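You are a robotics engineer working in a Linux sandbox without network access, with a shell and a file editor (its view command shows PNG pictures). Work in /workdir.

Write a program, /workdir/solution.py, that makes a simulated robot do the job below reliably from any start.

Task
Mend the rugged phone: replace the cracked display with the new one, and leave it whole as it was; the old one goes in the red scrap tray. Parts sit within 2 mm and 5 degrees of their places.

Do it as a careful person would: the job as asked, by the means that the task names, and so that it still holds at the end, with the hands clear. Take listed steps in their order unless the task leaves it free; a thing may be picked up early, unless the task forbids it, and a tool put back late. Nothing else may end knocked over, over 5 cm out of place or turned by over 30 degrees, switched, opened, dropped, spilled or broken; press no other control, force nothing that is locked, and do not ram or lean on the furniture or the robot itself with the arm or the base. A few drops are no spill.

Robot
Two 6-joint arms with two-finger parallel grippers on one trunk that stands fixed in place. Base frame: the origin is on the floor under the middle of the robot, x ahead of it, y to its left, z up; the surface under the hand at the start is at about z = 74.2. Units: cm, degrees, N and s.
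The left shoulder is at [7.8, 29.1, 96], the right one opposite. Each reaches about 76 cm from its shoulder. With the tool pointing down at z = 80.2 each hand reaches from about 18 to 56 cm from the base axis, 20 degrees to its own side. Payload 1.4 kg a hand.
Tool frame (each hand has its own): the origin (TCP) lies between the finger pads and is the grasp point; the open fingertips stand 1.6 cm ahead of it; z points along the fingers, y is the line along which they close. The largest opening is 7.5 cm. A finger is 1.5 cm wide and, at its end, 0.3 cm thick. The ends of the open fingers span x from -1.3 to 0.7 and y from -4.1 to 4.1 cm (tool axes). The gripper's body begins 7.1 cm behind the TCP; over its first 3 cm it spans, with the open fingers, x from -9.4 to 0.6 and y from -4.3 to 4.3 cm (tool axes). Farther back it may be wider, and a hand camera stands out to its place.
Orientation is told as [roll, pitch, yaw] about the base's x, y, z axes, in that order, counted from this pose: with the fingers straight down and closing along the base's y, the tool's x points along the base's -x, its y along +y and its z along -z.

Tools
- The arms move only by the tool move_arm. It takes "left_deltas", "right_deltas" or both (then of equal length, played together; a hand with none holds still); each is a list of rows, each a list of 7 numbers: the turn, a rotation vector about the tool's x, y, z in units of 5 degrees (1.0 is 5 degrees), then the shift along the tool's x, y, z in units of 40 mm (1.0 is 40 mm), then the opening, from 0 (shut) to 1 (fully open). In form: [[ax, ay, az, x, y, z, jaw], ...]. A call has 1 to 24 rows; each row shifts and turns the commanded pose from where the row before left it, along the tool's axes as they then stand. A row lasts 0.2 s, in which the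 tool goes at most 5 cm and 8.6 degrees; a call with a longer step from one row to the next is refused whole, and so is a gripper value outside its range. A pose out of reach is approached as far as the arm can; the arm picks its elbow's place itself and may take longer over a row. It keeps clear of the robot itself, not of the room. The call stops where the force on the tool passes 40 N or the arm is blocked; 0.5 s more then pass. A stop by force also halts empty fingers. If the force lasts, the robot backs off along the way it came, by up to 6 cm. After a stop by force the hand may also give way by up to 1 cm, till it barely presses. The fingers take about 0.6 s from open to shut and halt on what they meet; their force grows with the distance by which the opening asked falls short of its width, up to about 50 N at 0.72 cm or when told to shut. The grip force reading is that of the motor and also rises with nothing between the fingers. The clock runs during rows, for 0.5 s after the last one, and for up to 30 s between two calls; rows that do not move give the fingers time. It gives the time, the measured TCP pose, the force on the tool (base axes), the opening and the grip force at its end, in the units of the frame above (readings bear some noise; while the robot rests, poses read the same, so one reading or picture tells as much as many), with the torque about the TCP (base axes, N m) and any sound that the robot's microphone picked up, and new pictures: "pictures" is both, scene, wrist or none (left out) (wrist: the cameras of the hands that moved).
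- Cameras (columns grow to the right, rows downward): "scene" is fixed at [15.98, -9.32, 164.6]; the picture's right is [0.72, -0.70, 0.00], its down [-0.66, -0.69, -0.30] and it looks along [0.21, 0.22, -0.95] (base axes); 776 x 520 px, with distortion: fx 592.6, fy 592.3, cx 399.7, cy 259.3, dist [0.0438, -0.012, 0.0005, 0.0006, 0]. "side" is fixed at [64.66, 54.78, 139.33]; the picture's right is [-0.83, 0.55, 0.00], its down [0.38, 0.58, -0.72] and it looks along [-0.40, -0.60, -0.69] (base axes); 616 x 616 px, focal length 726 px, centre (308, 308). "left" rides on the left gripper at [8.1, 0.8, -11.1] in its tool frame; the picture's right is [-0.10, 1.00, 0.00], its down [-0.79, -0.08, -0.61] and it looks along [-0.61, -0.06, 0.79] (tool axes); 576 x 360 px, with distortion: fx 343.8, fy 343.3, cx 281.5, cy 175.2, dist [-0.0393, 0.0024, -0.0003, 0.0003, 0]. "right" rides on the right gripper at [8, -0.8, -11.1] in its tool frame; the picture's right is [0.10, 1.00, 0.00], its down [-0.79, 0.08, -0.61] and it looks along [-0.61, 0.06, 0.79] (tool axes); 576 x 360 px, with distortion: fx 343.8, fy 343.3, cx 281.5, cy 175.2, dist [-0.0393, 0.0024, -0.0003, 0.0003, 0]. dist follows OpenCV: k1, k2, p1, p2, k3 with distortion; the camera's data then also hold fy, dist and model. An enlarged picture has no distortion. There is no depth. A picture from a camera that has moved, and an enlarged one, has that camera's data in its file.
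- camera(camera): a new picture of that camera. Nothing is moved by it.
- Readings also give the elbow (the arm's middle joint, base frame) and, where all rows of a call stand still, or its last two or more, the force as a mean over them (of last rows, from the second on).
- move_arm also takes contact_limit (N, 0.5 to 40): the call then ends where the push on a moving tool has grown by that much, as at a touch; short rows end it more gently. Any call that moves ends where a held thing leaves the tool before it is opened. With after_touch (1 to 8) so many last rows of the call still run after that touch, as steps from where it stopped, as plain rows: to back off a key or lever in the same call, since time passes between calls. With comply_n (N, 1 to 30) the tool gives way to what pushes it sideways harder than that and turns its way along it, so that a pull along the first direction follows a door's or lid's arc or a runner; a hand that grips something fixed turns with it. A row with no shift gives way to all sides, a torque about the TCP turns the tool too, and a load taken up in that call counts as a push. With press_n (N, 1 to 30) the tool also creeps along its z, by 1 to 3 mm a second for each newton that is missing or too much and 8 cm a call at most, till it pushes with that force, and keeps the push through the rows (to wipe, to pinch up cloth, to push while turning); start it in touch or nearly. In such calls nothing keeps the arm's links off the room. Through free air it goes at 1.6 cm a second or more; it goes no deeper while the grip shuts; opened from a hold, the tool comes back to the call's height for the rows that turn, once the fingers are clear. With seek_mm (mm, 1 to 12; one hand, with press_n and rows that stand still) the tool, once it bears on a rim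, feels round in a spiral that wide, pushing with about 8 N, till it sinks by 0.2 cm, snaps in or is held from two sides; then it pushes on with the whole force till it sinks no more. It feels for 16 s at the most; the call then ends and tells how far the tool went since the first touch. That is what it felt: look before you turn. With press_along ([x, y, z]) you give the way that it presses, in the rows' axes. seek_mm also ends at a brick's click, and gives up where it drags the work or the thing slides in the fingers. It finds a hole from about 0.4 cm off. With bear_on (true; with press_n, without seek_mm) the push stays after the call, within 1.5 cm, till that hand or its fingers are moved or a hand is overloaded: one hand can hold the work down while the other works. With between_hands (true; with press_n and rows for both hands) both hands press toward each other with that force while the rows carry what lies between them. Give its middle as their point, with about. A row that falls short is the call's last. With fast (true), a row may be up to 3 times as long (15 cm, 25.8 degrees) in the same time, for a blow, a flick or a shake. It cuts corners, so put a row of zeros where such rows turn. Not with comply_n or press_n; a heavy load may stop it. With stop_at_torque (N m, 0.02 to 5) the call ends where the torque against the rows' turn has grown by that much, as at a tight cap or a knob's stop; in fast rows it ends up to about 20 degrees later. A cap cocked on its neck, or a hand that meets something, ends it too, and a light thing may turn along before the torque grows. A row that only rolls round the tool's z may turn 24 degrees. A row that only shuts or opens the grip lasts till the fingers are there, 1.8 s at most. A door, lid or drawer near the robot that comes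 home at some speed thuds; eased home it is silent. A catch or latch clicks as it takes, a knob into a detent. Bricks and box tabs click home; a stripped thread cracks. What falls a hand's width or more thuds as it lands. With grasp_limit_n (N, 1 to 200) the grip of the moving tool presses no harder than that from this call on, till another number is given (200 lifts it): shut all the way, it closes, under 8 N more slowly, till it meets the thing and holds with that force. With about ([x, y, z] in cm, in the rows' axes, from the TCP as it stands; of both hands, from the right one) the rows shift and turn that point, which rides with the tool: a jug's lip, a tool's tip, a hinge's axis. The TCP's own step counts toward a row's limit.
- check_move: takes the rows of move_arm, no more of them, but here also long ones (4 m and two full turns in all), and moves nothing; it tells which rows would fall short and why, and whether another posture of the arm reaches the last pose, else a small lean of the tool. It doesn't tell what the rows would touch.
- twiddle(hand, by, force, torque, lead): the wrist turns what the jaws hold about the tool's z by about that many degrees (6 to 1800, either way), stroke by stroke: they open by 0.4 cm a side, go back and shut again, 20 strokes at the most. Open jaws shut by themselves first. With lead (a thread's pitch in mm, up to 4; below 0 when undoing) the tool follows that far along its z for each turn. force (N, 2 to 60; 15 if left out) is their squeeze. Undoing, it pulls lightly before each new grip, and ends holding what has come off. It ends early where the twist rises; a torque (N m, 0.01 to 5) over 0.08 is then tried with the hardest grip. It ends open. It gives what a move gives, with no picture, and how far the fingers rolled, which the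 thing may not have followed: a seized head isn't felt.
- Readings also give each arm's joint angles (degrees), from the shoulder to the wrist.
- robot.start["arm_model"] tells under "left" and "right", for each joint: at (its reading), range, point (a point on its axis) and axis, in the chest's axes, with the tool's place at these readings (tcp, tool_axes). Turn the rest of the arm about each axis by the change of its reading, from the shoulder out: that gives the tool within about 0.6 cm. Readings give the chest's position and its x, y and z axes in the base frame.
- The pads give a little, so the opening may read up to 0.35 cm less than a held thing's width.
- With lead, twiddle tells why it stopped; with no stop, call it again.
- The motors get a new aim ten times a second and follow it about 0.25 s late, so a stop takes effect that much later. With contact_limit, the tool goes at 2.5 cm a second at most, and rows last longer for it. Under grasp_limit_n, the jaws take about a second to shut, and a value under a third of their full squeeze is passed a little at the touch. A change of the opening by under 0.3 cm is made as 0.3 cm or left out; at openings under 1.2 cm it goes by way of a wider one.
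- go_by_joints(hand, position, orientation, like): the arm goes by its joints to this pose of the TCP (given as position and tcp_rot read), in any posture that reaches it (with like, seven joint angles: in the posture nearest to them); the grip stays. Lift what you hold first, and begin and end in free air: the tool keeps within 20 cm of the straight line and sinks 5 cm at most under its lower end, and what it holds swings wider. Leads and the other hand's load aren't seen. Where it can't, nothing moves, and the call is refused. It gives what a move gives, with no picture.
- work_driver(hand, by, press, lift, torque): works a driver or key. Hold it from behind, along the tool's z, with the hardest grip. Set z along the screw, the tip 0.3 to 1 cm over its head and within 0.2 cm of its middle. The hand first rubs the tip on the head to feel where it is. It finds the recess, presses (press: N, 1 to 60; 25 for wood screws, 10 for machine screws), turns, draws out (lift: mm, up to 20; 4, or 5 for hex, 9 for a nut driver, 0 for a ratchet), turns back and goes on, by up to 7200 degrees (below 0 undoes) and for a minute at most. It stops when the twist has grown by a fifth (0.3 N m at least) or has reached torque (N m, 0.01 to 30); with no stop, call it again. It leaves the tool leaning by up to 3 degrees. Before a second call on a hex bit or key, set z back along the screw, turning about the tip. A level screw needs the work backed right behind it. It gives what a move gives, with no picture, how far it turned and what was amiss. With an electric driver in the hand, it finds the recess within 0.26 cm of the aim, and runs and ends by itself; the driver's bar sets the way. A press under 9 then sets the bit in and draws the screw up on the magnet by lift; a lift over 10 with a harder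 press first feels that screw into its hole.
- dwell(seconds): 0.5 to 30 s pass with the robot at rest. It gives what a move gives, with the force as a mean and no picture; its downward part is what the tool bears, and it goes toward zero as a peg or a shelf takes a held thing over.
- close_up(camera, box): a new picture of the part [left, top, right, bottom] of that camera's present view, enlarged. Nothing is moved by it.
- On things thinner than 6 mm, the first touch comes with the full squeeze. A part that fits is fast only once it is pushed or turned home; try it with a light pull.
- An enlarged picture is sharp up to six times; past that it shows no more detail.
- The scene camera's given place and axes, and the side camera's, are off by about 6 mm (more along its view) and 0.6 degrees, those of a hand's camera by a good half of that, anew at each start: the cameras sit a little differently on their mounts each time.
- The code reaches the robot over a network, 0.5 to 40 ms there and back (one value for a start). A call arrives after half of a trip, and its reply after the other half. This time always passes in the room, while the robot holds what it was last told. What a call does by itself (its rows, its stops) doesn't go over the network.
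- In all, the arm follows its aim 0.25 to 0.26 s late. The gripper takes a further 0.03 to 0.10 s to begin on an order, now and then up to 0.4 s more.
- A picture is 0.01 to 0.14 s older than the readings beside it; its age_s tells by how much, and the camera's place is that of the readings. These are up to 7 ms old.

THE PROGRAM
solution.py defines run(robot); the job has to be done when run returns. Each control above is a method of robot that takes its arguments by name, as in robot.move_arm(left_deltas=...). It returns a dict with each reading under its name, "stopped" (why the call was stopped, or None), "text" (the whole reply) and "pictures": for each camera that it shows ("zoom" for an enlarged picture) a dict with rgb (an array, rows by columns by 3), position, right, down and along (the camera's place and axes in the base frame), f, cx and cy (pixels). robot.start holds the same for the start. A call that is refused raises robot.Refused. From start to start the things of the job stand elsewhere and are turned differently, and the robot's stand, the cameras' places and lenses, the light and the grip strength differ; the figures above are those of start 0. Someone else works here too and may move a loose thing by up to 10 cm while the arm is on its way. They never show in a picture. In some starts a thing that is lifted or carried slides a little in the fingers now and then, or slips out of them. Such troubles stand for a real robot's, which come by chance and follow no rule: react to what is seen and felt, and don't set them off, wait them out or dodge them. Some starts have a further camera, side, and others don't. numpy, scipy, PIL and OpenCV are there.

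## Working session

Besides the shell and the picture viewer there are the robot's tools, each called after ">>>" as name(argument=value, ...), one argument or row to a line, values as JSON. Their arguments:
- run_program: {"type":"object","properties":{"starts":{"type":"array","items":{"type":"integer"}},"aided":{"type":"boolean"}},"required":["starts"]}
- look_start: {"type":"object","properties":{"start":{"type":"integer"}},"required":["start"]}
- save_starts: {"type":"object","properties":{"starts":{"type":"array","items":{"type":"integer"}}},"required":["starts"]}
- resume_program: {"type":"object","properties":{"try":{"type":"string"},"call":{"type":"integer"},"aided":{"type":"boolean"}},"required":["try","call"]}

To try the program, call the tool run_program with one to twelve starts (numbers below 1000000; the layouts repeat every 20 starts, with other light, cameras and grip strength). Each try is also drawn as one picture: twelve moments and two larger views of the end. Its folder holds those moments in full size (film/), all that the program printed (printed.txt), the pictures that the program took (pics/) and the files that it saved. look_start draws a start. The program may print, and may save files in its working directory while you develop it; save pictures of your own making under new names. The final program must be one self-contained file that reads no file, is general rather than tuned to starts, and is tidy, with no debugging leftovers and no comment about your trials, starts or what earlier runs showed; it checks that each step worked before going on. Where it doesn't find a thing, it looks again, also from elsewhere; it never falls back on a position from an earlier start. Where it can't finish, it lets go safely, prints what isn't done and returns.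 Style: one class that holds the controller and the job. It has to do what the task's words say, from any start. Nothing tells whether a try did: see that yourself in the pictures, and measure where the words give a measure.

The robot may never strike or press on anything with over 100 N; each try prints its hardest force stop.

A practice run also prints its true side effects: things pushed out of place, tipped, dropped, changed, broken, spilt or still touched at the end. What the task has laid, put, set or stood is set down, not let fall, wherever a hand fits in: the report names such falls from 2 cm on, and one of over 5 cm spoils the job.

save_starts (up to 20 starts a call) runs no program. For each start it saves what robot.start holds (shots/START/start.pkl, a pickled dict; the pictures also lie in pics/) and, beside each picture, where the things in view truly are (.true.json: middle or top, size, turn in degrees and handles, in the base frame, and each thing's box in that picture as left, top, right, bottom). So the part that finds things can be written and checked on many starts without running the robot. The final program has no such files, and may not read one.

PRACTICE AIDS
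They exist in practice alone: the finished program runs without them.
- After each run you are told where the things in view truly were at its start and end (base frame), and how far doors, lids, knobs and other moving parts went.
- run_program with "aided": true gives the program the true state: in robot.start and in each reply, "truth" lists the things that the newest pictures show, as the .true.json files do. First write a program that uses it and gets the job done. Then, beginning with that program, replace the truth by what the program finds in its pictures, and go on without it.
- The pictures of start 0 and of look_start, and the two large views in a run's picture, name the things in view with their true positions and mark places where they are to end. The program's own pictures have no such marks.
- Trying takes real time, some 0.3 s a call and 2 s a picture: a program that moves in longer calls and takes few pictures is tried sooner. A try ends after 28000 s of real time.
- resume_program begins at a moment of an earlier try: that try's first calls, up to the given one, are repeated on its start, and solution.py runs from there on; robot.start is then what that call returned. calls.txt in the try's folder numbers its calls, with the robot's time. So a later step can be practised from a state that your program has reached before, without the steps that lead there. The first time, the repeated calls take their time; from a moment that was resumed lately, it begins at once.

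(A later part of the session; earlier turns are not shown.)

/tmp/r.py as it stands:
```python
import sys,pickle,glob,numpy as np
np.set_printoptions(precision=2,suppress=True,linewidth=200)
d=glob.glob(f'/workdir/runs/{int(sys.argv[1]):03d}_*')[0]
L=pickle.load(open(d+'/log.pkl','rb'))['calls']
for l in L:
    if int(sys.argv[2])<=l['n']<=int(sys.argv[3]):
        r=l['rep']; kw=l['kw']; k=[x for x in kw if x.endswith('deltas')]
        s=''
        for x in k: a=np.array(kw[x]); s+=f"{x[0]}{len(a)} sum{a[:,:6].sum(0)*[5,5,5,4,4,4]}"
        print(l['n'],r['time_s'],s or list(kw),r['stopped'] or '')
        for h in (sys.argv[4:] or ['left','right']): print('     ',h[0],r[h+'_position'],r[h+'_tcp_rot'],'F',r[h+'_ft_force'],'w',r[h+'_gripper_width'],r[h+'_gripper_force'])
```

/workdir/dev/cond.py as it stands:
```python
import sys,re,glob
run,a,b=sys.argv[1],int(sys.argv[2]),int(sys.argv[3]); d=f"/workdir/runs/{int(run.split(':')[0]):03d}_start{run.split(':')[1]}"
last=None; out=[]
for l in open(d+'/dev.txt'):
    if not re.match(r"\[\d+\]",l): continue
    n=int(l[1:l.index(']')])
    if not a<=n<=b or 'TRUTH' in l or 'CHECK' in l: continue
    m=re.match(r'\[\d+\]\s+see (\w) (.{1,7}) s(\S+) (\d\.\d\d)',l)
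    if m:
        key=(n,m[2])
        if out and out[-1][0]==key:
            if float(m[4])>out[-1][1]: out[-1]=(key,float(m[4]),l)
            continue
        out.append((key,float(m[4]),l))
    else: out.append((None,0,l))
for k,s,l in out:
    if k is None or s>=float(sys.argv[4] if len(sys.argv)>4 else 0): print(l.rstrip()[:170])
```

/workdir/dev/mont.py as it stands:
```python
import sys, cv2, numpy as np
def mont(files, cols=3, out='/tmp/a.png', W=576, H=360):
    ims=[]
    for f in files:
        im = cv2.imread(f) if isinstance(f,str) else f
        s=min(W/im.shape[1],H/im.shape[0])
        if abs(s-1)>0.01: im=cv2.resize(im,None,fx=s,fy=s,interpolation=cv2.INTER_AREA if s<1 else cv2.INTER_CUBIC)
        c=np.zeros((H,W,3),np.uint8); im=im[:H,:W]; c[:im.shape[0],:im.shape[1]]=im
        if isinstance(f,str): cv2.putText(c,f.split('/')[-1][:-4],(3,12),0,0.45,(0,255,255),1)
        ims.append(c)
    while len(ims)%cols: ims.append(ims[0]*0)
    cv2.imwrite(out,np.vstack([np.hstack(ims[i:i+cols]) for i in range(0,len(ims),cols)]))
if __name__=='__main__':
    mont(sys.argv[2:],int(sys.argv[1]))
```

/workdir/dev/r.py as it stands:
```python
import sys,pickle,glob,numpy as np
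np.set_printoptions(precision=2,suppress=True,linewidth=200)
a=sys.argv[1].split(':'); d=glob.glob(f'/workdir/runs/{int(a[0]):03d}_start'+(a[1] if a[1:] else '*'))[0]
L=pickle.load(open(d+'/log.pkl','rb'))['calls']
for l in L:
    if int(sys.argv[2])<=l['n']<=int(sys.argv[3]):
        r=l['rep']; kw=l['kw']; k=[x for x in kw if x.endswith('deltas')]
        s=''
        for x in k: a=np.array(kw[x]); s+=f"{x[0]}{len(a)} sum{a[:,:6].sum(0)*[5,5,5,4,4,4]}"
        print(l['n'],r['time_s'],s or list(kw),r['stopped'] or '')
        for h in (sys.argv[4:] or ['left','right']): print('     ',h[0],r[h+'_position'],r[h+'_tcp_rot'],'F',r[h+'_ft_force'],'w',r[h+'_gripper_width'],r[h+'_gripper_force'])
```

View /tmp/a.png

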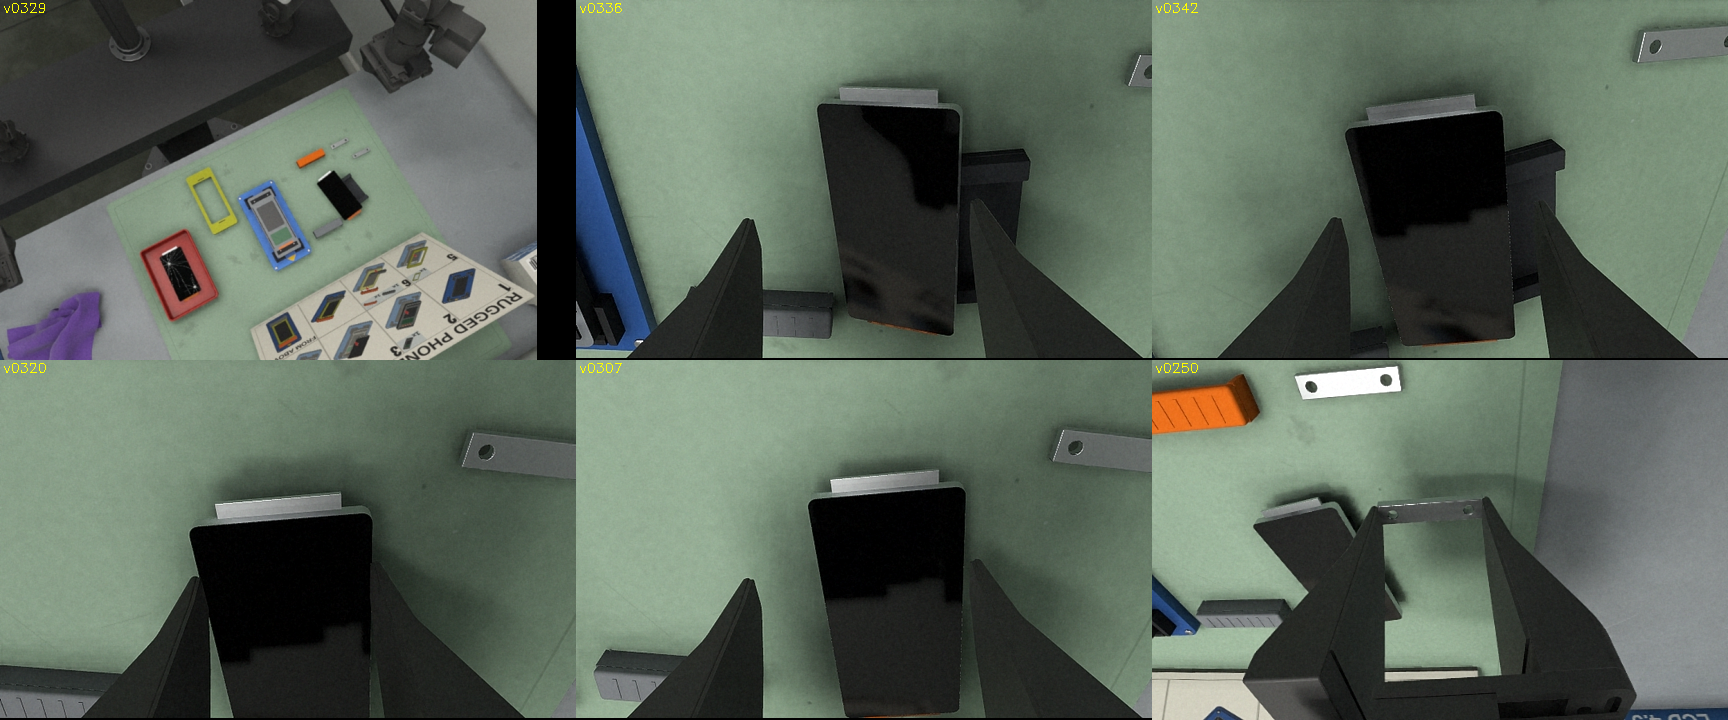

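```bash
cd /workdir; R=runs/076_start177; ls $R/film; rm -f /tmp/a.png; python3 dev/mont.py 3 $R/v0344.png $R/v0354.png $R/v0363.png $(ls $R/film/* | sed -n 6,8p); python3 dev/cond.py 76:177 422 682 2 | grep -a "grasp\|====\|lay"
```

```text
00_0s.png
01_36s.png
02_86s.png
03_182s.png
04_284s.png
05_436s.png
06_570s.png
07_702s.png
08_835s.png
09_1059s.png
10_1209s.png
11_1359s.png
[422]   sits new display True [-0.04  0.02 -0.   -0.   -0.    0.02] []
[422] =====  far bracket t=521
[452]   grasp far bracket w=4.31 lean 5 held [-0.27  0.   -0.11  0.33  0.68 -0.  ]
[512] =====  near bracket t=597
[555]   grasp near bracket w=4.31 lean -0 held [ 0.18  0.   -0.09  0.05  0.87  0.  ]
[583] =====  bezel t=654
[598]   grasp bezel w=5.94 lean 1 held [ 0.05 -0.    0.06  0.66 -0.74  0.  ]
[640] =====  orange bumper t=704
[656]   grasp orange bumper w=6.31 lean 5 held [-0.19  0.   -0.04  0.34  0.13 -0.  ]
[682] =====  grey bumper t=744
```

View /tmp/a.png

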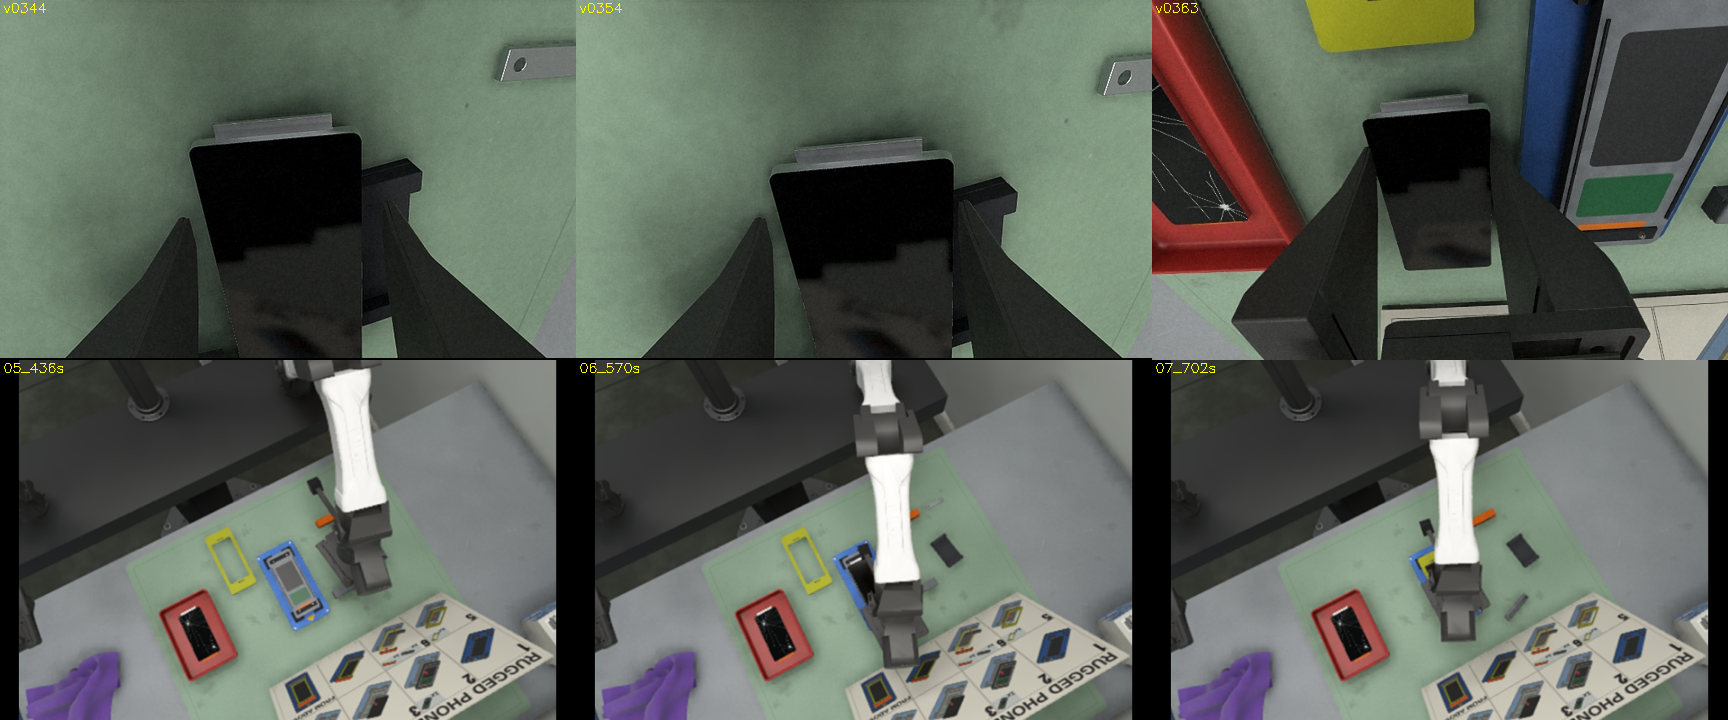

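```bash
cd /workdir; python3 dev/cond.py 76:189 861 1280 2 | cut -c1-150 | head -120
```

```text
[861]   sits bezel True [-0. -0.  0. -0.  0. -0.] []
[861] =====  orange bumper t=933
[881]   grasp orange bumper w=6.35 lean 0 held [ 0.06  0.    0.02  0.89 -0.35 -0.  ]
[883]   measure_hold orange bumper [-0.06  0.01  2.02]
[892]   align orange bumper (np.float64(0.35), 0) -> [ 0.39 -0.05]
[893]   lower orange bumper [-0.05  0.03  0.25  0.35  1.27  0.07]
[900] HEARD snap
[901]   press orange bumper True [ 0.07 -0.02 -0.01 -0.16 -0.93  0.02]
[905]   sits orange bumper True [-0.  0. -0.  0. -0. -0.] []
[905] =====  grey bumper t=976
[928]   grasp grey bumper w=6.34 lean 5 held [ 0.23  0.    0.07  0.32 -0.76 -0.  ]
[930] TROUBLE in measure_hold the grey bumper does not show clearly in the hand
[945]   lay grey bumper [35.4 37.6 74.2 -0.3] -> [35.25 37.72 74.13 -2.46]
[961]   grasp grey bumper w=6.39 lean 0 held [0.03 0.   0.03 0.07 0.26 0.  ]
[963]   measure_hold grey bumper [-0. -0.  2.]
[975]   align grey bumper (np.float64(-0.35), 0) -> [-0.29 -0.05]
[976]   lower grey bumper [-0.45  0.04  0.78 -0.04  0.15 -0.01]
[986]   press grey bumper False [ 0.04 -0.01 -0.01  0.23  0.03 -0.2 ]
[1001]   align grey bumper (np.float64(-0.35), 0) -> [-0.27  0.02]
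[1002]   lower grey bumper [-0.66  0.2   0.43  0.76  1.38 -0.28]
[1012]   press grey bumper False [ 0.12  0.01 -0.02 -0.04  0.31 -0.45]
[1017]   align grey bumper (np.float64(-0.55), 0) -> [-0.53  0.05]
[1018]   lower grey bumper [-0.62  0.07  0.66 -0.02 -0.44  0.01]
[1028]   press grey bumper False [ 0.11  0.05 -0.1   0.03  0.75 -0.36]
[1033]   align grey bumper (np.float64(-0.7), 0) -> [-0.59 -0.09]
[1034]   lower grey bumper [-0.85  0.06  0.58 -0.08 -0.13  0.03]
[1044]   press grey bumper False [-0.2   0.01 -0.26  0.32  0.38 -0.33]
[1050]   align grey bumper (np.float64(-0.2), 0) -> [-0.18 -0.02]
[1051]   lower grey bumper [-0.53  0.13  0.51  0.65  0.72 -0.36]
[1061]   press grey bumper False [ 0.13  0.12 -0.04  0.46  1.08 -0.49]
[1061] TROUBLE in fit the grey bumper does not go into its seat
[1075]   lay grey bumper [35.4 37.6 74.2 -0.3] -> [34.72 37.6  74.15 -0.19]
[1095]   grasp grey bumper w=6.38 lean 0 held [-0.13  0.   -0.04 -0.12  0.78  0.  ]
[1097]   measure_hold grey bumper [ 0.19 -0.    2.09]
[1105]   align grey bumper (np.float64(-0.35), 0) -> [-0.37 -0.02]
[1106]   lower grey bumper [-0.61  0.06  0.73  0.73  0.47 -0.05]
[1116]   press grey bumper False [-0.11 -0.08 -0.17 -0.01  0.1  -0.32]
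[1122]   align grey bumper (np.float64(-0.35), 0) -> [-0.29 -0.01]
[1123]   lower grey bumper [-0.39  0.05  0.73 -0.14  0.83 -0.5 ]
[1133]   press grey bumper False [ 0.06 -0.05 -0.06  0.06  0.39 -0.27]
[1138]   align grey bumper (np.float64(-0.55), 0) -> [-0.46  0.05]
[1139]   lower grey bumper [-0.68  0.17  0.64  0.41  0.01  0.04]
[1149]   press grey bumper False [ 0.01  0.17 -0.25  0.34  0.95 -0.3 ]
[1191]   align grey bumper (np.float64(-0.7), 0) -> [-0.48 -0.12]
[1192]   lower grey bumper [-0.64 -0.04  0.7  -0.13 -0.23  0.21]
[1202]   press grey bumper False [-0.47 -0.07  0.15 -0.18  1.05 -0.27]
[1210]   align grey bumper (np.float64(-0.2), 0) -> [-0.2   0.01]
[1211]   lower grey bumper [-0.65  0.15  0.38  0.13  1.12  0.15]
[1221]   press grey bumper False [-0.07  0.17 -0.15  0.42  1.82 -0.48]
[1221] TROUBLE in fit the grey bumper does not go into its seat
[1235]   lay grey bumper [35.4 37.6 74.2 -0.3] -> [35.01 37.63 74.08 -0.72]
[1250]   grasp grey bumper w=6.38 lean 0 held [-0.08  0.   -0.03  0.01  0.26  0.  ]
[1252]   measure_hold grey bumper [0.17 0.   2.09]
[1264]   align grey bumper (np.float64(-0.35), 0) -> [-0.32 -0.04]
[1265]   lower grey bumper [-0.62  0.02  0.45 -0.19  0.12  0.01]
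[1274] HEARD snap
[1275]   press grey bumper True [-0.03 -0.13 -0.3  -0.06  0.21 -0.43]
[1279]   sits grey bumper True [-0.  0. -0. -0. -0. -0.] []
[1279] ===== withdraw t=1340
```

```bash
cd /workdir; python3 dev/cond.py 76:173 583 716 2 | cut -c1-150 | head -60; python3 dev/cond.py 76:179 476 670 2 | cut -c1-150 | head -60
```

```text
[583]   sits bezel True [ 0.  0.  0. -0. -0.  0.] []
[583] =====  orange bumper t=662
[604]   grasp orange bumper w=6.36 lean 0 held [ 0.   -0.    0.01  0.3   0.18 -0.  ]
[606]   measure_hold orange bumper [ 0.01 -0.    2.02]
[624]   align orange bumper (np.float64(0.35), 0) -> [0.39 0.  ]
[625]   lower orange bumper [ 0.23  0.04  0.57  0.34  0.05 -0.12]
[634] HEARD snap
[635]   press orange bumper True [-0.11 -0.28 -0.27 -0.91 -0.43 -0.21]
[639]   sits orange bumper True [-0. -0.  0. -0. -0.  0.] []
[639] =====  grey bumper t=713
[653]   grasp grey bumper w=6.32 lean -0 held [ 0.05 -0.    0.   -0.02  0.12  0.  ]
[655] TROUBLE in measure_hold the grey bumper does not show clearly in the hand
[668]   lay grey bumper [47.4  36.4  74.2   0.18] -> [47.07 36.43 74.09  0.26]
[690]   grasp grey bumper w=6.36 lean 0 held [ 0.03  0.   -0.02  0.32  0.35 -0.  ]
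[692]   measure_hold grey bumper [-0.12 -0.    2.01]
[702]   align grey bumper (np.float64(-0.35), 0) -> [-0.35 -0.04]
[703]   lower grey bumper [-0.73  0.05  0.49  0.31  1.07  0.05]
[710] HEARD snap
[711]   press grey bumper True [ 0.09 -0.08 -0.01 -0.05 -0.05 -0.37]
[715]   sits grey bumper True [-0.  0. -0. -0.  0.  0.] []
[715] ===== withdraw t=783
[476]   sits bezel True [ 0. -0.  0. -0. -0.  0.] []
[476] =====  orange bumper t=559
[493]   lose orange bumper [ 41.52 -10.91  74.2   -1.33]
[493] TROUBLE in expect the orange bumper was not where it had been
[505]   inspect orange bumper 0.96 [ 42.06 -11.11  74.22  -0.15]
[505]   seek orange bumper [ 42.06 -11.11  74.22  -0.15] tilt [-1.06 -0.5 ]
[520]   grasp orange bumper w=6.34 lean 30 held [ 0.03  0.    0.38  0.11 -0.21 -0.  ]
[534]   lay orange bumper [46.2  23.2  74.2  -0.12] -> [45.66 23.11 74.06  3.53]
[550]   grasp orange bumper w=6.4 lean 25 held [-0.15  0.   -0.07 -0.38 -0.29  0.  ]
[552]   measure_hold orange bumper [0.69 0.03 2.09]
[559]   align orange bumper (np.float64(0.35), 0) -> [ 0.3  -0.07]
[560]   lower orange bumper [ 0.23  0.01  0.68  0.05  0.08 -0.04]
[567] HEARD snap
[568]   press orange bumper True [-0.22  0.06  0.02 -0.06 -0.3   0.57]
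[572]   sits orange bumper True [ 0.  0.  0.  0. -0. -0.] []
[572] =====  grey bumper t=660
[578]   lose grey bumper [ 34.03 -10.83  74.2   -0.41]
[578] TROUBLE in expect the grey bumper was not where it had been
[586]   inspect grey bumper 1.00 [ 31.03 -16.66  74.28  -2.84]
[586]   seek grey bumper [ 31.03 -16.66  74.28  -2.84] tilt [0.95 1.35]
[589]   grip w=4.0
[597]   grip w=4.0
[598]   drag grey bumper
[598] TROUBLE in take the grey bumper is out of reach
[610]   inspect grey bumper 0.89 [ 31.89 -14.12  74.48  -4.09]
[610]   seek grey bumper [ 31.89 -14.12  74.48  -4.09] tilt [-0.08 -1.65]
[623]   grasp grey bumper w=6.34 lean 18 held [ 0.07 -0.    0.35 -0.11 -0.22  0.  ]
[635]   lay grey bumper [33.6  14.2  74.2  -0.12] -> [33.41 14.24 74.09  0.15]
[647]   grasp grey bumper w=6.34 lean -0 held [-0.03  0.    0.   -0.15 -0.27 -0.  ]
[649]   measure_hold grey bumper [ 0.1  -0.    2.06]
[656]   align grey bumper (np.float64(-0.35), 0) -> [-0.36 -0.02]
[657]   lower grey bumper [-0.57  0.15  0.4   0.32  0.92 -0.22]
[663] HEARD snap
[664]   press grey bumper True [ 0.11  0.1   0.02  0.38 -0.05 -0.1 ]
[668]   sits grey bumper True [-0. -0. -0.  0. -0. -0.] []
[668] ===== withdraw t=776
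```

```bash
cd /workdir; python3 dev/r.py 76:189 975 987 left | paste - - | cut -c1-170; echo; python3 dev/r.py 76:189 1264 1276 left | paste - - | cut -c1-170;  echo; python3 dev/r.py 75:169 740 754 left | paste - - | cut -c1-170; rm -f /tmp/a.png; python3 dev/dv.py 76:189 1 3 930 963 975 1001 1264 1279
```

```text
976 1043.2 l7 sum[-1.29  2.01  0.04  0.61  0.38  1.49] 	      l [30.37, 13.37, 79.31] [-3.8, -4.0, 3.4] F [-1.0, 0.6, 3.7] w 6.56 54.6
977 1044.9 l6 sum[ 1.31 -2.54  0.42 -2.   -0.49  0.01] 	      l [30.95, 13.35, 78.99] [-3.7, -3.7, 3.4] F [-4.3, 0.2, 3.2] w 6.56 54.2
978 1046.2 l4 sum[-1.93  1.46 -0.4   1.51  0.84  0.95] 	      l [30.9, 13.41, 78.59] [-3.4, -4.0, 3.3] F [0.3, -0.8, 5.3] w 6.56 54.0
979 1047.2 l2 sum[-0.72  0.26  0.25  0.1   0.15 -0.04] 	      l [30.87, 13.39, 78.58] [-3.4, -4.0, 3.2] F [0.4, -0.9, 5.6] w 6.56 54.2
980 1048.1 l2 sum[-0.98  0.48  0.07  0.34  0.41  0.51] 	      l [30.87, 13.39, 78.51] [-3.3, -4.0, 3.2] F [0.5, 0.0, 7.4] w 6.56 54.3
981 1049.0 l2 sum[-0.98  0.48  0.08  0.34  0.41  0.5 ] 	      l [30.83, 13.45, 78.37] [-3.3, -4.0, 3.3] F [0.3, -0.3, 10.6] w 6.56 54.5
982 1049.9 l2 sum[-0.98  0.48  0.09  0.35  0.4   0.5 ] 	      l [30.77, 13.39, 78.3] [-3.3, -4.0, 3.2] F [0.0, -0.3, 14.8] w 6.56 55.0
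983 1050.9 l2 sum[-0.98  0.48  0.1   0.35  0.4   0.5 ] 	      l [30.82, 13.49, 78.24] [-3.3, -3.9, 3.3] F [1.2, -1.2, 19.3] w 6.56 54.5
984 1051.8 l2 sum[-0.98  0.48  0.11  0.36  0.4   0.49] 	      l [30.79, 13.49, 78.14] [-3.2, -3.9, 3.3] F [0.0, -0.9, 20.9] w 6.56 54.6
985 1052.7 l2 sum[-0.98  0.49  0.12  0.36  0.39  0.49] 	      l [30.59, 13.64, 78.0] [-3.0, -3.6, 3.3] F [0.9, -1.4, 23.3] w 6.56 54.0
986 1053.6 l2 sum[ 7.57 -3.58 -0.63 -2.34 -2.87 -3.7 ] 	      l [30.82, 13.36, 78.53] [-3.5, -4.0, 3.2] F [-0.5, 2.3, 5.2] w 6.56 54.7
987 1054.8 l3 sum[0. 0. 0. 0. 0. 0.] 	      l [30.83, 13.35, 78.55] [-3.5, -4.0, 3.2] F [-0.7, 1.5, 4.3] w 6.56 54.3

1265 1325.8 l7 sum[-2.55  2.24 -0.56  0.94  0.57  1.51] 	      l [30.53, 13.52, 79.14] [-4.6, -4.1, 4.2] F [-2.2, 1.2, 2.4] w 6.56 43.4
1266 1327.5 l6 sum[-0.69 -0.81  0.42 -1.44  0.16 -0.  ] 	      l [31.13, 13.63, 78.91] [-4.1, -3.9, 4.0] F [-3.9, 0.8, 0.4] w 6.56 44.0
1267 1328.8 l4 sum[ 1.26 -0.1  -1.33  0.36 -0.59  0.74] 	      l [31.1, 13.39, 78.68] [-4.3, -3.9, 4.0] F [-1.9, 1.5, 4.5] w 6.56 43.6
1268 1329.8 l2 sum[-2.    0.98  1.25  0.82  0.86  0.26] 	      l [31.07, 13.41, 78.65] [-4.2, -3.9, 3.9] F [-0.3, 0.0, 3.5] w 6.56 43.9
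1269 1330.7 l2 sum[-1.06  0.49  0.08  0.34  0.44  0.51] 	      l [31.07, 13.43, 78.57] [-4.1, -3.9, 3.9] F [0.4, 0.4, 7.4] w 6.56 43.4
1270 1331.6 l2 sum[-1.06  0.49  0.09  0.35  0.44  0.51] 	      l [31.03, 13.44, 78.4] [-4.1, -3.8, 3.8] F [1.6, 0.2, 10.5] w 6.56 43.8
1271 1332.5 l2 sum[-1.06  0.49  0.1   0.35  0.43  0.5 ] 	      l [31.01, 13.47, 78.31] [-4.1, -3.8, 3.9] F [1.3, 0.7, 14.2] w 6.56 43.6
1272 1333.5 l2 sum[-1.05  0.49  0.11  0.36  0.43  0.5 ] 	      l [31.01, 13.47, 78.25] [-4.1, -3.7, 3.9] F [0.8, -0.5, 16.8] w 6.56 43.3
1273 1334.4 l2 sum[-1.05  0.49  0.12  0.36  0.43  0.5 ] 	      l [30.92, 13.46, 78.17] [-4.0, -3.6, 3.8] F [0.5, 0.1, 20.6] w 6.56 43.2
1274 1335.3 l2 sum[-1.05  0.49  0.13  0.37  0.42  0.49] 	      l [30.84, 13.57, 77.95] [-3.8, -3.5, 3.8] F [1.5, 0.7, 24.3] w 6.55 43.6
1275 1336.2 l2 sum[ 8.16 -3.71 -0.42 -2.47 -3.17 -3.59] 	      l [31.08, 13.4, 78.4] [-4.4, -3.9, 3.8] F [-0.1, 0.9, 5.2] w 6.55 42.5
1276 1337.0 l1 sum[ 0.55 -0.37 -0.   -0.26 -0.22 -0.42] 	      l [31.09, 13.37, 78.45] [-4.5, -3.8, 3.8] F [-0.3, 0.2, 2.7] w 6.55 44.0

740 850.1 ['hand', 'position', 'orientation', 'like'] 	      l [30.43, 12.9, 80.04] [-4.1, -9.9, 4.0] F [-1.1, 1.3, 1.7] w 6.53 43.5
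741 850.9 ['hand', 'position', 'orientation', 'like'] 	      l [30.34, 12.95, 80.19] [-3.3, -10.1, 4.3] F [1.3, -0.5, -2.2] w 6.53 43.8
742 851.7 ['hand', 'position', 'orientation', 'like'] 	      l [30.45, 13.05, 80.02] [-3.0, -10.4, 4.4] F [-0.3, 1.5, 1.4] w 6.53 44.4
743 852.4 ['hand', 'position', 'orientation', 'like'] 	      l [30.42, 12.97, 80.1] [-3.3, -10.2, 4.1] F [-0.9, 1.7, -0.2] w 6.53 44.0
745 854.5 l7 sum[-2.57  2.05 -0.84  0.79  0.77  1.34] 	      l [29.94, 13.32, 79.1] [-2.2, -8.7, 3.9] F [-1.6, 0.2, 1.3] w 6.53 44.2
746 856.3 l6 sum[ 0.33 -2.86  0.15 -2.07 -0.33  0.21] 	      l [30.69, 13.36, 78.93] [-1.9, -9.2, 3.9] F [-4.1, 1.3, 0.8] w 6.53 43.5
747 857.6 l4 sum[ 0.5   2.8  -0.73  2.03 -0.08  0.67] 	      l [30.49, 13.07, 78.63] [-2.3, -9.1, 3.8] F [0.0, 1.6, 4.8] w 6.53 44.0
748 858.6 l2 sum[-2.26  0.53  0.87  0.36  0.97  0.14] 	      l [30.5, 13.18, 78.61] [-2.0, -9.1, 3.8] F [0.9, -0.1, 4.9] w 6.53 43.8
749 859.5 l2 sum[-1.05  0.9   0.14  0.54  0.47  0.45] 	      l [30.51, 13.24, 78.56] [-1.9, -9.1, 3.8] F [0.8, -0.9, 7.7] w 6.53 43.9
750 860.5 l2 sum[-1.05  0.9   0.15  0.54  0.46  0.44] 	      l [30.45, 13.28, 78.43] [-1.8, -9.0, 3.8] F [-0.2, -1.2, 11.8] w 6.53 43.3
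751 861.4 l2 sum[-1.05  0.9   0.16  0.54  0.46  0.44] 	      l [30.4, 13.25, 78.36] [-1.7, -9.0, 3.7] F [1.4, -0.6, 15.5] w 6.53 43.9
752 862.4 l2 sum[-1.05  0.9   0.16  0.54  0.46  0.44] 	      l [30.4, 13.28, 78.22] [-1.6, -9.0, 3.7] F [-0.4, -1.4, 18.7] w 6.53 43.8
753 863.1 l1 sum[ 5.75 -5.43 -0.8  -3.08 -2.45 -2.73] 	      l [30.56, 13.25, 78.54] [-1.8, -9.3, 3.8] F [-1.3, 0.4, 5.7] w 6.53 43.1
754 863.8 l1 sum[ 0.21 -0.34 -0.11 -0.2  -0.05 -0.29] 	      l [30.56, 13.23, 78.59] [-1.8, -9.3, 3.8] F [-1.4, -0.3, 2.3] w 6.56 44.2
```

View /tmp/a.png

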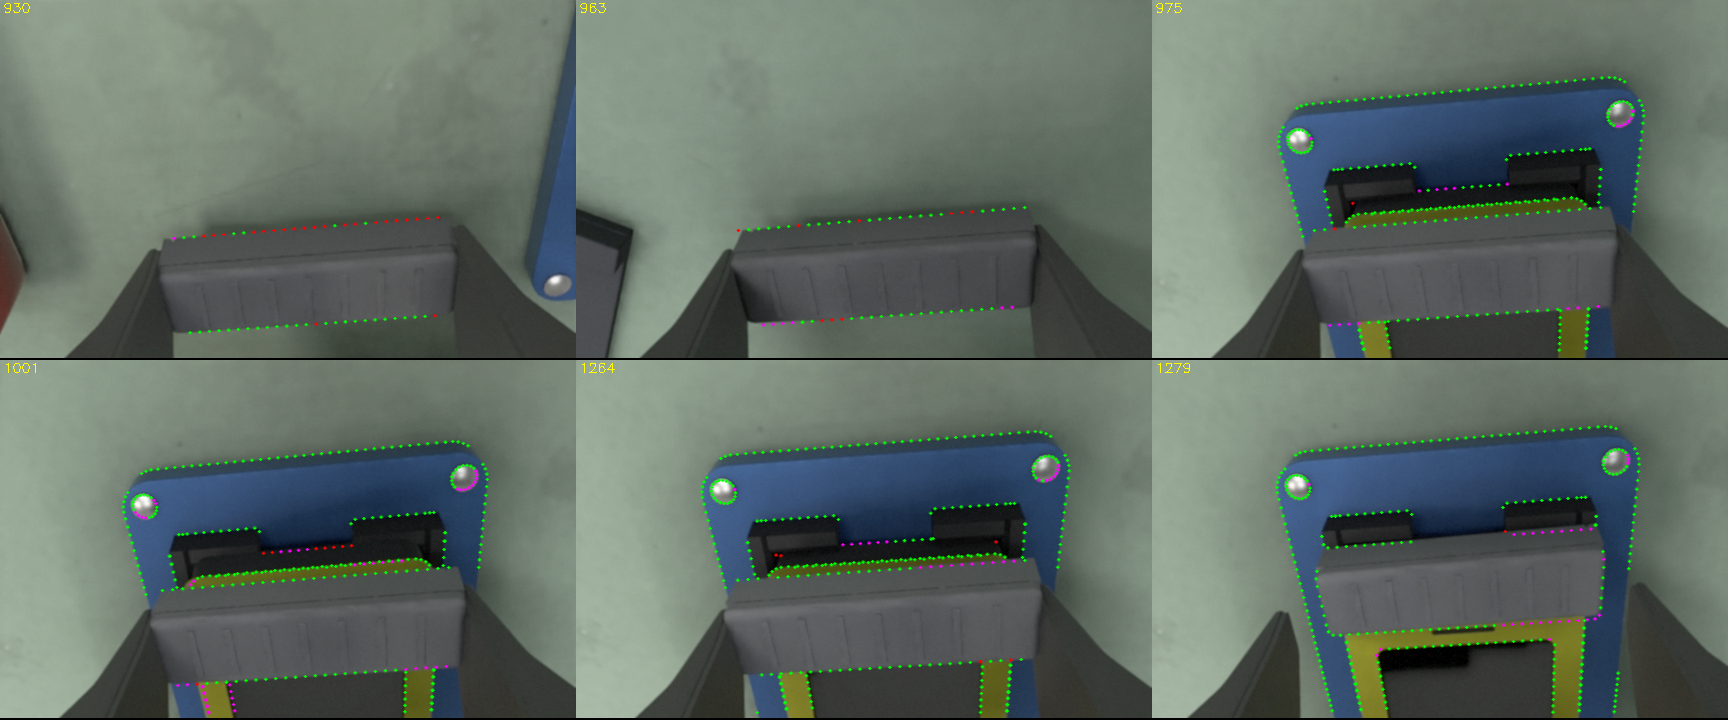

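```bash
cd /workdir/dev; cat dv.py; sed -n 1,200p harness.py | cut -c1-220 | head -120
```

```text
import sys,glob; sys.path.insert(0,'/workdir/dev')
exec(open('/workdir/dev/p1.py').read()); exec(open('/workdir/dev/p2.py').read())
import pickle
from mont import mont
np.set_printoptions(precision=2,suppress=True,linewidth=170)
def drawfit(view,scene,names,z=1):
    S=visible_edges(view,scene,names); M,q=find_edges(view,S,3)
    im=cv2.resize((255*(view['rgb'][:,:,::-1]/255)**.7).astype(np.uint8),None,fx=z,fy=z,interpolation=cv2.INTER_CUBIC)
    for i,u in enumerate(S['uv']):
        good=q[i]>.4 and abs((M[i]-u)@S['normal'][i])<1.3
        cv2.circle(im,tuple(np.round(((u+.5)*z-.5)*16).astype(int)),16,(0,255,0) if good else (255,0,255) if q[i]>.4 else (0,0,255),-1,cv2.LINE_AA,4)
    return im
def rundir(n): return glob.glob(f"/workdir/runs/{int(n):03d}_*")[0] if str(n).isdigit() else f"/workdir/runs/{int(n.split(':')[0]):03d}_start{n.split(':')[1]}"
def tracks(n): return pickle.load(open(rundir(n)+'/log.pkl','rb'))['tracks']
def loadview(n,t):
    k,cam,p=t['pic']; return make_view(dict(p,rgb=cv2.imread(f'{rundir(n)}/v{k:04d}.png')[:,:,::-1].copy()))
def dress(t,key='after'):
    sc={k:dict(on=v['on'],pose=v['pose'].copy()) for k,v in t[key].items()}
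    for k,v in sc.items():
        if k in THINGS: v['shape']=THINGS[k]['looks'][t['looks'][k][0]] if t.get('looks',{}).get(k) else THINGS[k]['looks'][:2][-1 if v['on']=='body' else 0]
        elif k in('left','right'): v['shape']=hand_shape(k,t['w'][k],.15 if v['on']=='camera' else .6)
    for k,v in sc.items():
        if k in PARTS and (v['on']==t['pic'][1] or k in t.get('astray',())) and k not in t['names']: v['shape']=[dict(s,material=FINGER) for s in v['shape']]
    return sc
def show(n,calls,z=1,cols=3):
    T=tracks(n); ims=[]
    for c in calls:
        ts=[t for t in T if t['pic'][0]==c]
        if not ts: ims.append(f'{rundir(n)}/v{c:04d}.png'); continue
        names=list(dict.fromkeys(sum([list(t['names']) for t in ts],[])))
        last=ts[-1] if not ts[-1].get('astray') else max([t for t in ts if t['names']==ts[-1]['names']],key=lambda t:t['r'])
        im=drawfit(loadview(n,last),dress(last),names,z); cv2.putText(im,str(c),(3,12),0,.45,(0,255,255),1); ims.append(im)
    mont(ims,cols,W=576*z,H=360*z)
if __name__=='__main__':
    show(sys.argv[1],[int(c) for c in sys.argv[4:]],int(sys.argv[2]),int(sys.argv[3]))
def oldview(run,name):
    l=[l for l in pickle.load(open(run+'/log.pkl','rb')) if l['tag']==name][0]
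    v=make_view(dict(l['pic'],rgb=cv2.imread(f'{run}/{name}.png')[:,:,::-1].copy())); h=l['cam']
    P=pose(l['last'][h+'_position'],turn(*l['last'][h+'_tcp_rot'])@DOWN)
    return v,P,l['cal'],l['last'][h+'_gripper_width']

def redo(n,calls,z=2,cols=2,k=0):
    T=tracks(n); ims=[]
    for c in calls:
        t=[t for t in T if t['pic'][0]==c][k]; v=loadview(n,t); sc=dress(t,'before'); r=track(v,sc,t['names'],t['spreads'],t['search'])
        print(c,round(r,2),*[(a,gap(inv(PARTS[a]['seat'])@sc[a]['pose'],np.eye(4))) for a in t['spreads'] if a in PARTS and sc[a]['on']=='body'])
        im=drawfit(v,sc,t['names'],z); cv2.putText(im,str(c),(3,12),0,.45,(0,255,255),1); ims.append(im)
    mont(ims,cols,W=576*z,H=360*z)
def mender(run,call):
    class R:
        start=pickle.load(open('/workdir/shots/0/start.pkl','rb'))
        def check_move(s,**k): return dict(text='ok')
    m=Mender(R()); m.__dict__.update(pickle.load(open(rundir(run)+f'/state{call:04d}.pkl','rb')))
    for k,t in m.things.items(): t['shape']=THINGS[k]['looks'][:2][-1 if t['on']=='body' else 0]
    return m
def freemap(m):
    pts=np.dstack([GRID,np.full(GRID.shape[:2],BENCH)]); g=m.ground(pts,0)>BENCH
    im=np.zeros(m.free.shape+(3,),np.uint8); im[m.free]=(90,160,90); im[g,2]=255
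    im=cv2.resize(im[::-1,::-1],None,fx=1.5,fy=1.5,interpolation=0)
    for x in range(20,68,10): cv2.putText(im,str(x),(0,int((68-x)*7.5)),0,.4,(255,255,255),1)
    for y in range(-40,56,10): cv2.putText(im,str(y),(int((56-y)*7.5),415),0,.4,(255,255,255),1)
    return im

# ---- development harness
import pickle, os, time as _time, traceback
np.set_printoptions(precision=2,suppress=True,linewidth=170)
class Proxy:
    def __init__(s,robot,n0=0): s._r=robot; s.n=n0; s.start=robot.start; s.Refused=robot.Refused; s.log=[]; s.pic=None; s.truth=[]
    def __getattr__(s,k):
        f=getattr(s._r,k)
        def g(**kw):
            s.n+=1; cut=k=='move_arm' and inject(kw); r=f(**kw)
            if cut: r=dict(r,stopped='INJECTED DROP')
            if 'truth' in r: s.truth=r['truth']
            if k=='close_up' and 'truth' in r and PROXY[1].astray: tell_truth(r['truth'])
            if k in('camera','close_up'):
                p=r['pictures']['zoom' if k=='close_up' else kw['camera']]; cv2.imwrite(f'v{s.n:04d}.png',p['rgb'][:,:,::-1]); s.pic=(s.n,kw['camera'],{a:b for a,b in p.items() if a!='rgb'})
            elif k!='check_move':
                s.log.append(dict(n=s.n,kw=kw,rep={a:b for a,b in r.items() if a not in('pictures','truth','text')}))
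                if 'heard' in r['text']: note('HEARD',r['text'].split('heard:')[1].strip()[:60])
                if r['stopped']: note('STOPPED',r['stopped'])
                if 'out of reach' in r['text']: note('REACH',r['text'].split('out of reach')[1][20:170])
            elif 'would fall short' in r['text']: note('CHECK',r['text'][:200].replace('\n',' '))
            return r
        return g
DROP=dict(on=False,seed=0,at=None,only=None)
def inject(kw):
    m=PROXY[1]
    for h in HOME:
        if h+'_deltas' in kw and DROP['at'] is not None and m.on(h) and m.on(h)[0] not in m.snapped and len(kw[h+'_deltas'])>3:
            n=m.on(h)[0]; rows=kw[h+'_deltas']; T=m.aim[h]; off=inv(m.reading(h))@m.where(n); d=lambda T:np.linalg.norm((T@off)[:2,3]-m.seat(n)[:2,3])
            d0=d(m.reading(h)); ds=[]
            for row in rows: T=T@twist(np.r_[np.array(row[3:6])*4,np.array(row[:3])*5]); ds.append(d(T))
            hit=[i for i,x in enumerate(ds) if (x-DROP['at'])*(d0-DROP['at'])<0 and abs(ds[-1]-d0)>3 or DROP['at']<0 and d0<1 and i==2 and m.where(n)[2,3]>m.seat(n)[2,3]+(.9 if n in SNAP_FITS else -1)]
            if hit:
                i=max(hit[0]-1,0); del rows[i+3:]
                for row in rows[i:]: row[6]=min(1,(width_of(n)+.6)/7.5)
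                note('DROP',n,f"at {DROP['at']:.1f}"); DROP['at']=None; return True
def truth_of(m,n):
    ts=[t for t in m.robot.truth if ('bracket' if 'bracket' in n else n) in t['name']]
    if not ts: return ''
    t=min(ts,key=lambda t:np.linalg.norm(np.array(t['centre'][:2])-m.where(n)[:2,3])); return f"TRUE {t['centre']} {t['foot_top_z']} t{t['tilt']}"
def tell_truth(truth):
    m=PROXY[1]; key={'cracked display':'cracked','new display':'new display','bezel':'bezel'}
    things=truth if isinstance(truth,list) else truth.get('things',[])
    for n in m.astray:
        for t in things:
            if key.get(n,n.split()[1] if 'bracket' in n else n) in t.get('name',''):
                s=f"{t.get('centre')} yaw {t.get('yaw')} tilt {t.get('tilt')}"
                if DROP.get(n)!=s: DROP[n]=s; note('   TRUTH',n,s)
_track=track; TRACKS=[]; PROXY=[]; LOG=open('dev.txt','w')
def note(*a): print(f'[{PROXY[0].n}]',*a,file=LOG,flush=True)
def strip(scene): return {k:dict(on=v['on'],pose=v['pose'],w=None) for k,v in scene.items()}
def track(view,scene,names,spreads,search=0):
    before=strip(scene); r=_track(view,scene,names,spreads,search); m=PROXY[1]
    TRACKS.append(dict(looks={k:[i for i,l in enumerate(THINGS[k]['looks']) if l is t['shape']] for k,t in m.things.items()},astray=set(m.astray),pic=PROXY[0].pic,before=before,after=strip(scene),names=names,spreads=spre
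    note('   see',view['camera'][0],names[0][:7],f's{search:g}',f'{r:.2f}',*[f"{k[:5]}{gap(inv(before[k]['pose'])@scene[k]['pose'],np.eye(4))}" for k in spreads if k!='body' and spreads[k][0]>.01]); return r
def snapshot(m):
    pickle.dump({k:v for k,v in m.__dict__.items() if k not in('robot','reply','arm','steps')},open(f'state{m.robot.n:04d}.pkl','wb'))
def wrap(name,after=None):
    f=getattr(Mender,name)
    def g(m,*a,**k):
        n=m.robot.n
        try: r=f(m,*a,**k)
        except RuntimeError as e:
            if not hasattr(e,'told'): note('TROUBLE in',name,e); e.told=1
            raise
        if after:
            s=after(m,r,*a)
            if s: note(' ',name,s)
        return r
    setattr(Mender,name,g)
def xyh(T): return np.array([*T[:3,3],heading(T)])
wrap('grasp',lambda m,r,h,n,G:f"{n} w={m.opening(h)} lean {np.degrees(np.arcsin(G[0,2])):.0f} held {gap(G@m.things[n]['pose'],np.eye(4))}")
wrap('grip',lambda m,r,h,o,*a:f'w={m.opening(h)}' if m.part and 0<o<width_of(m.part)-.9 and not m.holds(h,m.part) else '')
wrap('lay',lambda m,r,h,n,T:f'{n} {xyh(T)} -> {xyh(m.where(n))}')
wrap('seek',lambda m,r,h,n,*a:f'{n} {xyh(m.where(n))} tilt {Rotation.from_matrix(m.where(n)[:3,:3]).as_euler("xyz",degrees=True)[:2]}')
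wrap('drag',lambda m,r,h,n:n)
wrap('lose',lambda m,r,n:f'{n} {xyh(m.where(n))}')
wrap('calibrate',lambda m,r,h:f'{h} {m.in_camera[h][:3,3]}')
wrap('hold_down',lambda m,r,w:f"tip {apply(inv(m.where('body'))@m.tool('right'),[0,0,1.6])} want {apply(inv(m.where('body'))@w[2],[0,0,1.6])} F {m.reply['right_ft_force']}")
wrap('lower',lambda m,r,h,z:' '.join(f'{n} {m.off_seat(n)}' for n in m.on(h)))
wrap('sits',lambda m,r,n,*a:f'{n} {r} {m.off_seat(n)} {np.array(a)} {truth_of(m,n)}')
wrap('feel',lambda m,r,n:f'{n} {m.off_seat(n)} hold {m.things[n]["pose"][:3,3]} {truth_of(m,n)}')
wrap('align',lambda m,r,n,s,*a:f"{n} {s} -> {m.off_seat(n)[:2]-m.slant('left')[:2]*(m.off_seat(n)[2]-PARTS[n]['entry'])}")
wrap('press',lambda m,r,n,f:f"{n} {n in m.snapped} {m.off_seat(n)}")
wrap('measure_hold',lambda m,r,n:f"{n} {gap(m.things[n]['pose'],np.eye(4))[:3]}")
wrap('plan_pull',lambda m,r,n:f"{n} at {r[0][0,3]:.1f} lean {np.degrees(np.arcsin(r[0][0,2])):.0f} hold {apply(inv(m.where('body'))@r[1][2],[0,0,1.6])[0]:.1f} strength {m.strength(m.posture('right',r[1][2])):.1f} q {m.po
for _n in('command','glide','see_phone','expect','find_room','pull_off','check_seat','fit','park','take','mount','remove'): wrap(_n)
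_persist=Mender.persist
def persist(m,step,*a):
    snapshot(m); note('=====',step.__name__ if step.__name__!='g' else '',*a,f't={m.reply["time_s"]:.0f}'); n=m.robot.n
    if STOP and STOP(step,a,m): raise SystemExit
    if DROP['on'] and a and a[0] in PARTS and (not DROP['only'] or any(k in a[0] for k in DROP['only'])):
        rng=np.random.default_rng([DROP['seed'],int(abs(m.where('tray')[0,3])*1000),list(PARTS).index(a[0]),len(m.on('body')),a[0] in m.on('body')]); DROP['at']=rng.uniform(-1,21 if 'crack' in a[0] else 10)
    else: DROP['at']=None
    r=_persist(m,step,*a); print(n,*a,'ok' if r else 'FAILED',m.attempt or '',end='; '); return r
Mender.persist=persist; STOP=None
def begin(robot,state=None,n0=0):
    if state: n0=int(state[-8:-4])
    p=Proxy(robot,n0); m=Mender(p); PROXY[:]=[p,m]
    if state:
        m.__dict__.update(pickle.load(open('/workdir/runs/'+state,'rb')))
        for k,t in m.things.items(): t['shape']=THINGS[k]['looks'][THINGS[k].get('seated',0) if t['on']=='body' else 0]
    return m
def finish(m): pickle.dump(dict(calls=m.robot.log,tracks=TRACKS),open('log.pkl','wb'))
def run(robot,state=None,first=None):
    m=begin(robot,state)
    if first:
        steps=m.steps(); i=[k for k,s in enumerate(steps) if first in s[0]][0]; m.steps=lambda:steps[i:]
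    try: m.mend()
    except SystemExit: pass
    finally: finish(m); print('calls',m.robot.n,'t',m.reply['time_s'])
wrap('inspect',lambda m,r,n,t:f'{n} {r:.2f} {xyh(m.where(n))}')
OFF={}
_park=Mender.park
def park(m,hand,name,near,suits):
    if name not in OFF: return _park(m,hand,name,near,suits)
    x,dy,yaw=OFF.pop(name); T=flat(x,m.where('fixture')[1,3]+dy,BENCH-.1,yaw)
    try: m.lay(hand,name,T)
    except RuntimeError as e: note('OFFMAT lay',e); m.astray.discard(name)
    m.put(name,'bench',flat(x,T[1,3]-8,BENCH,0)); m.spot[name]=m.where(name); note('OFFMAT',name,xyh(T))
```

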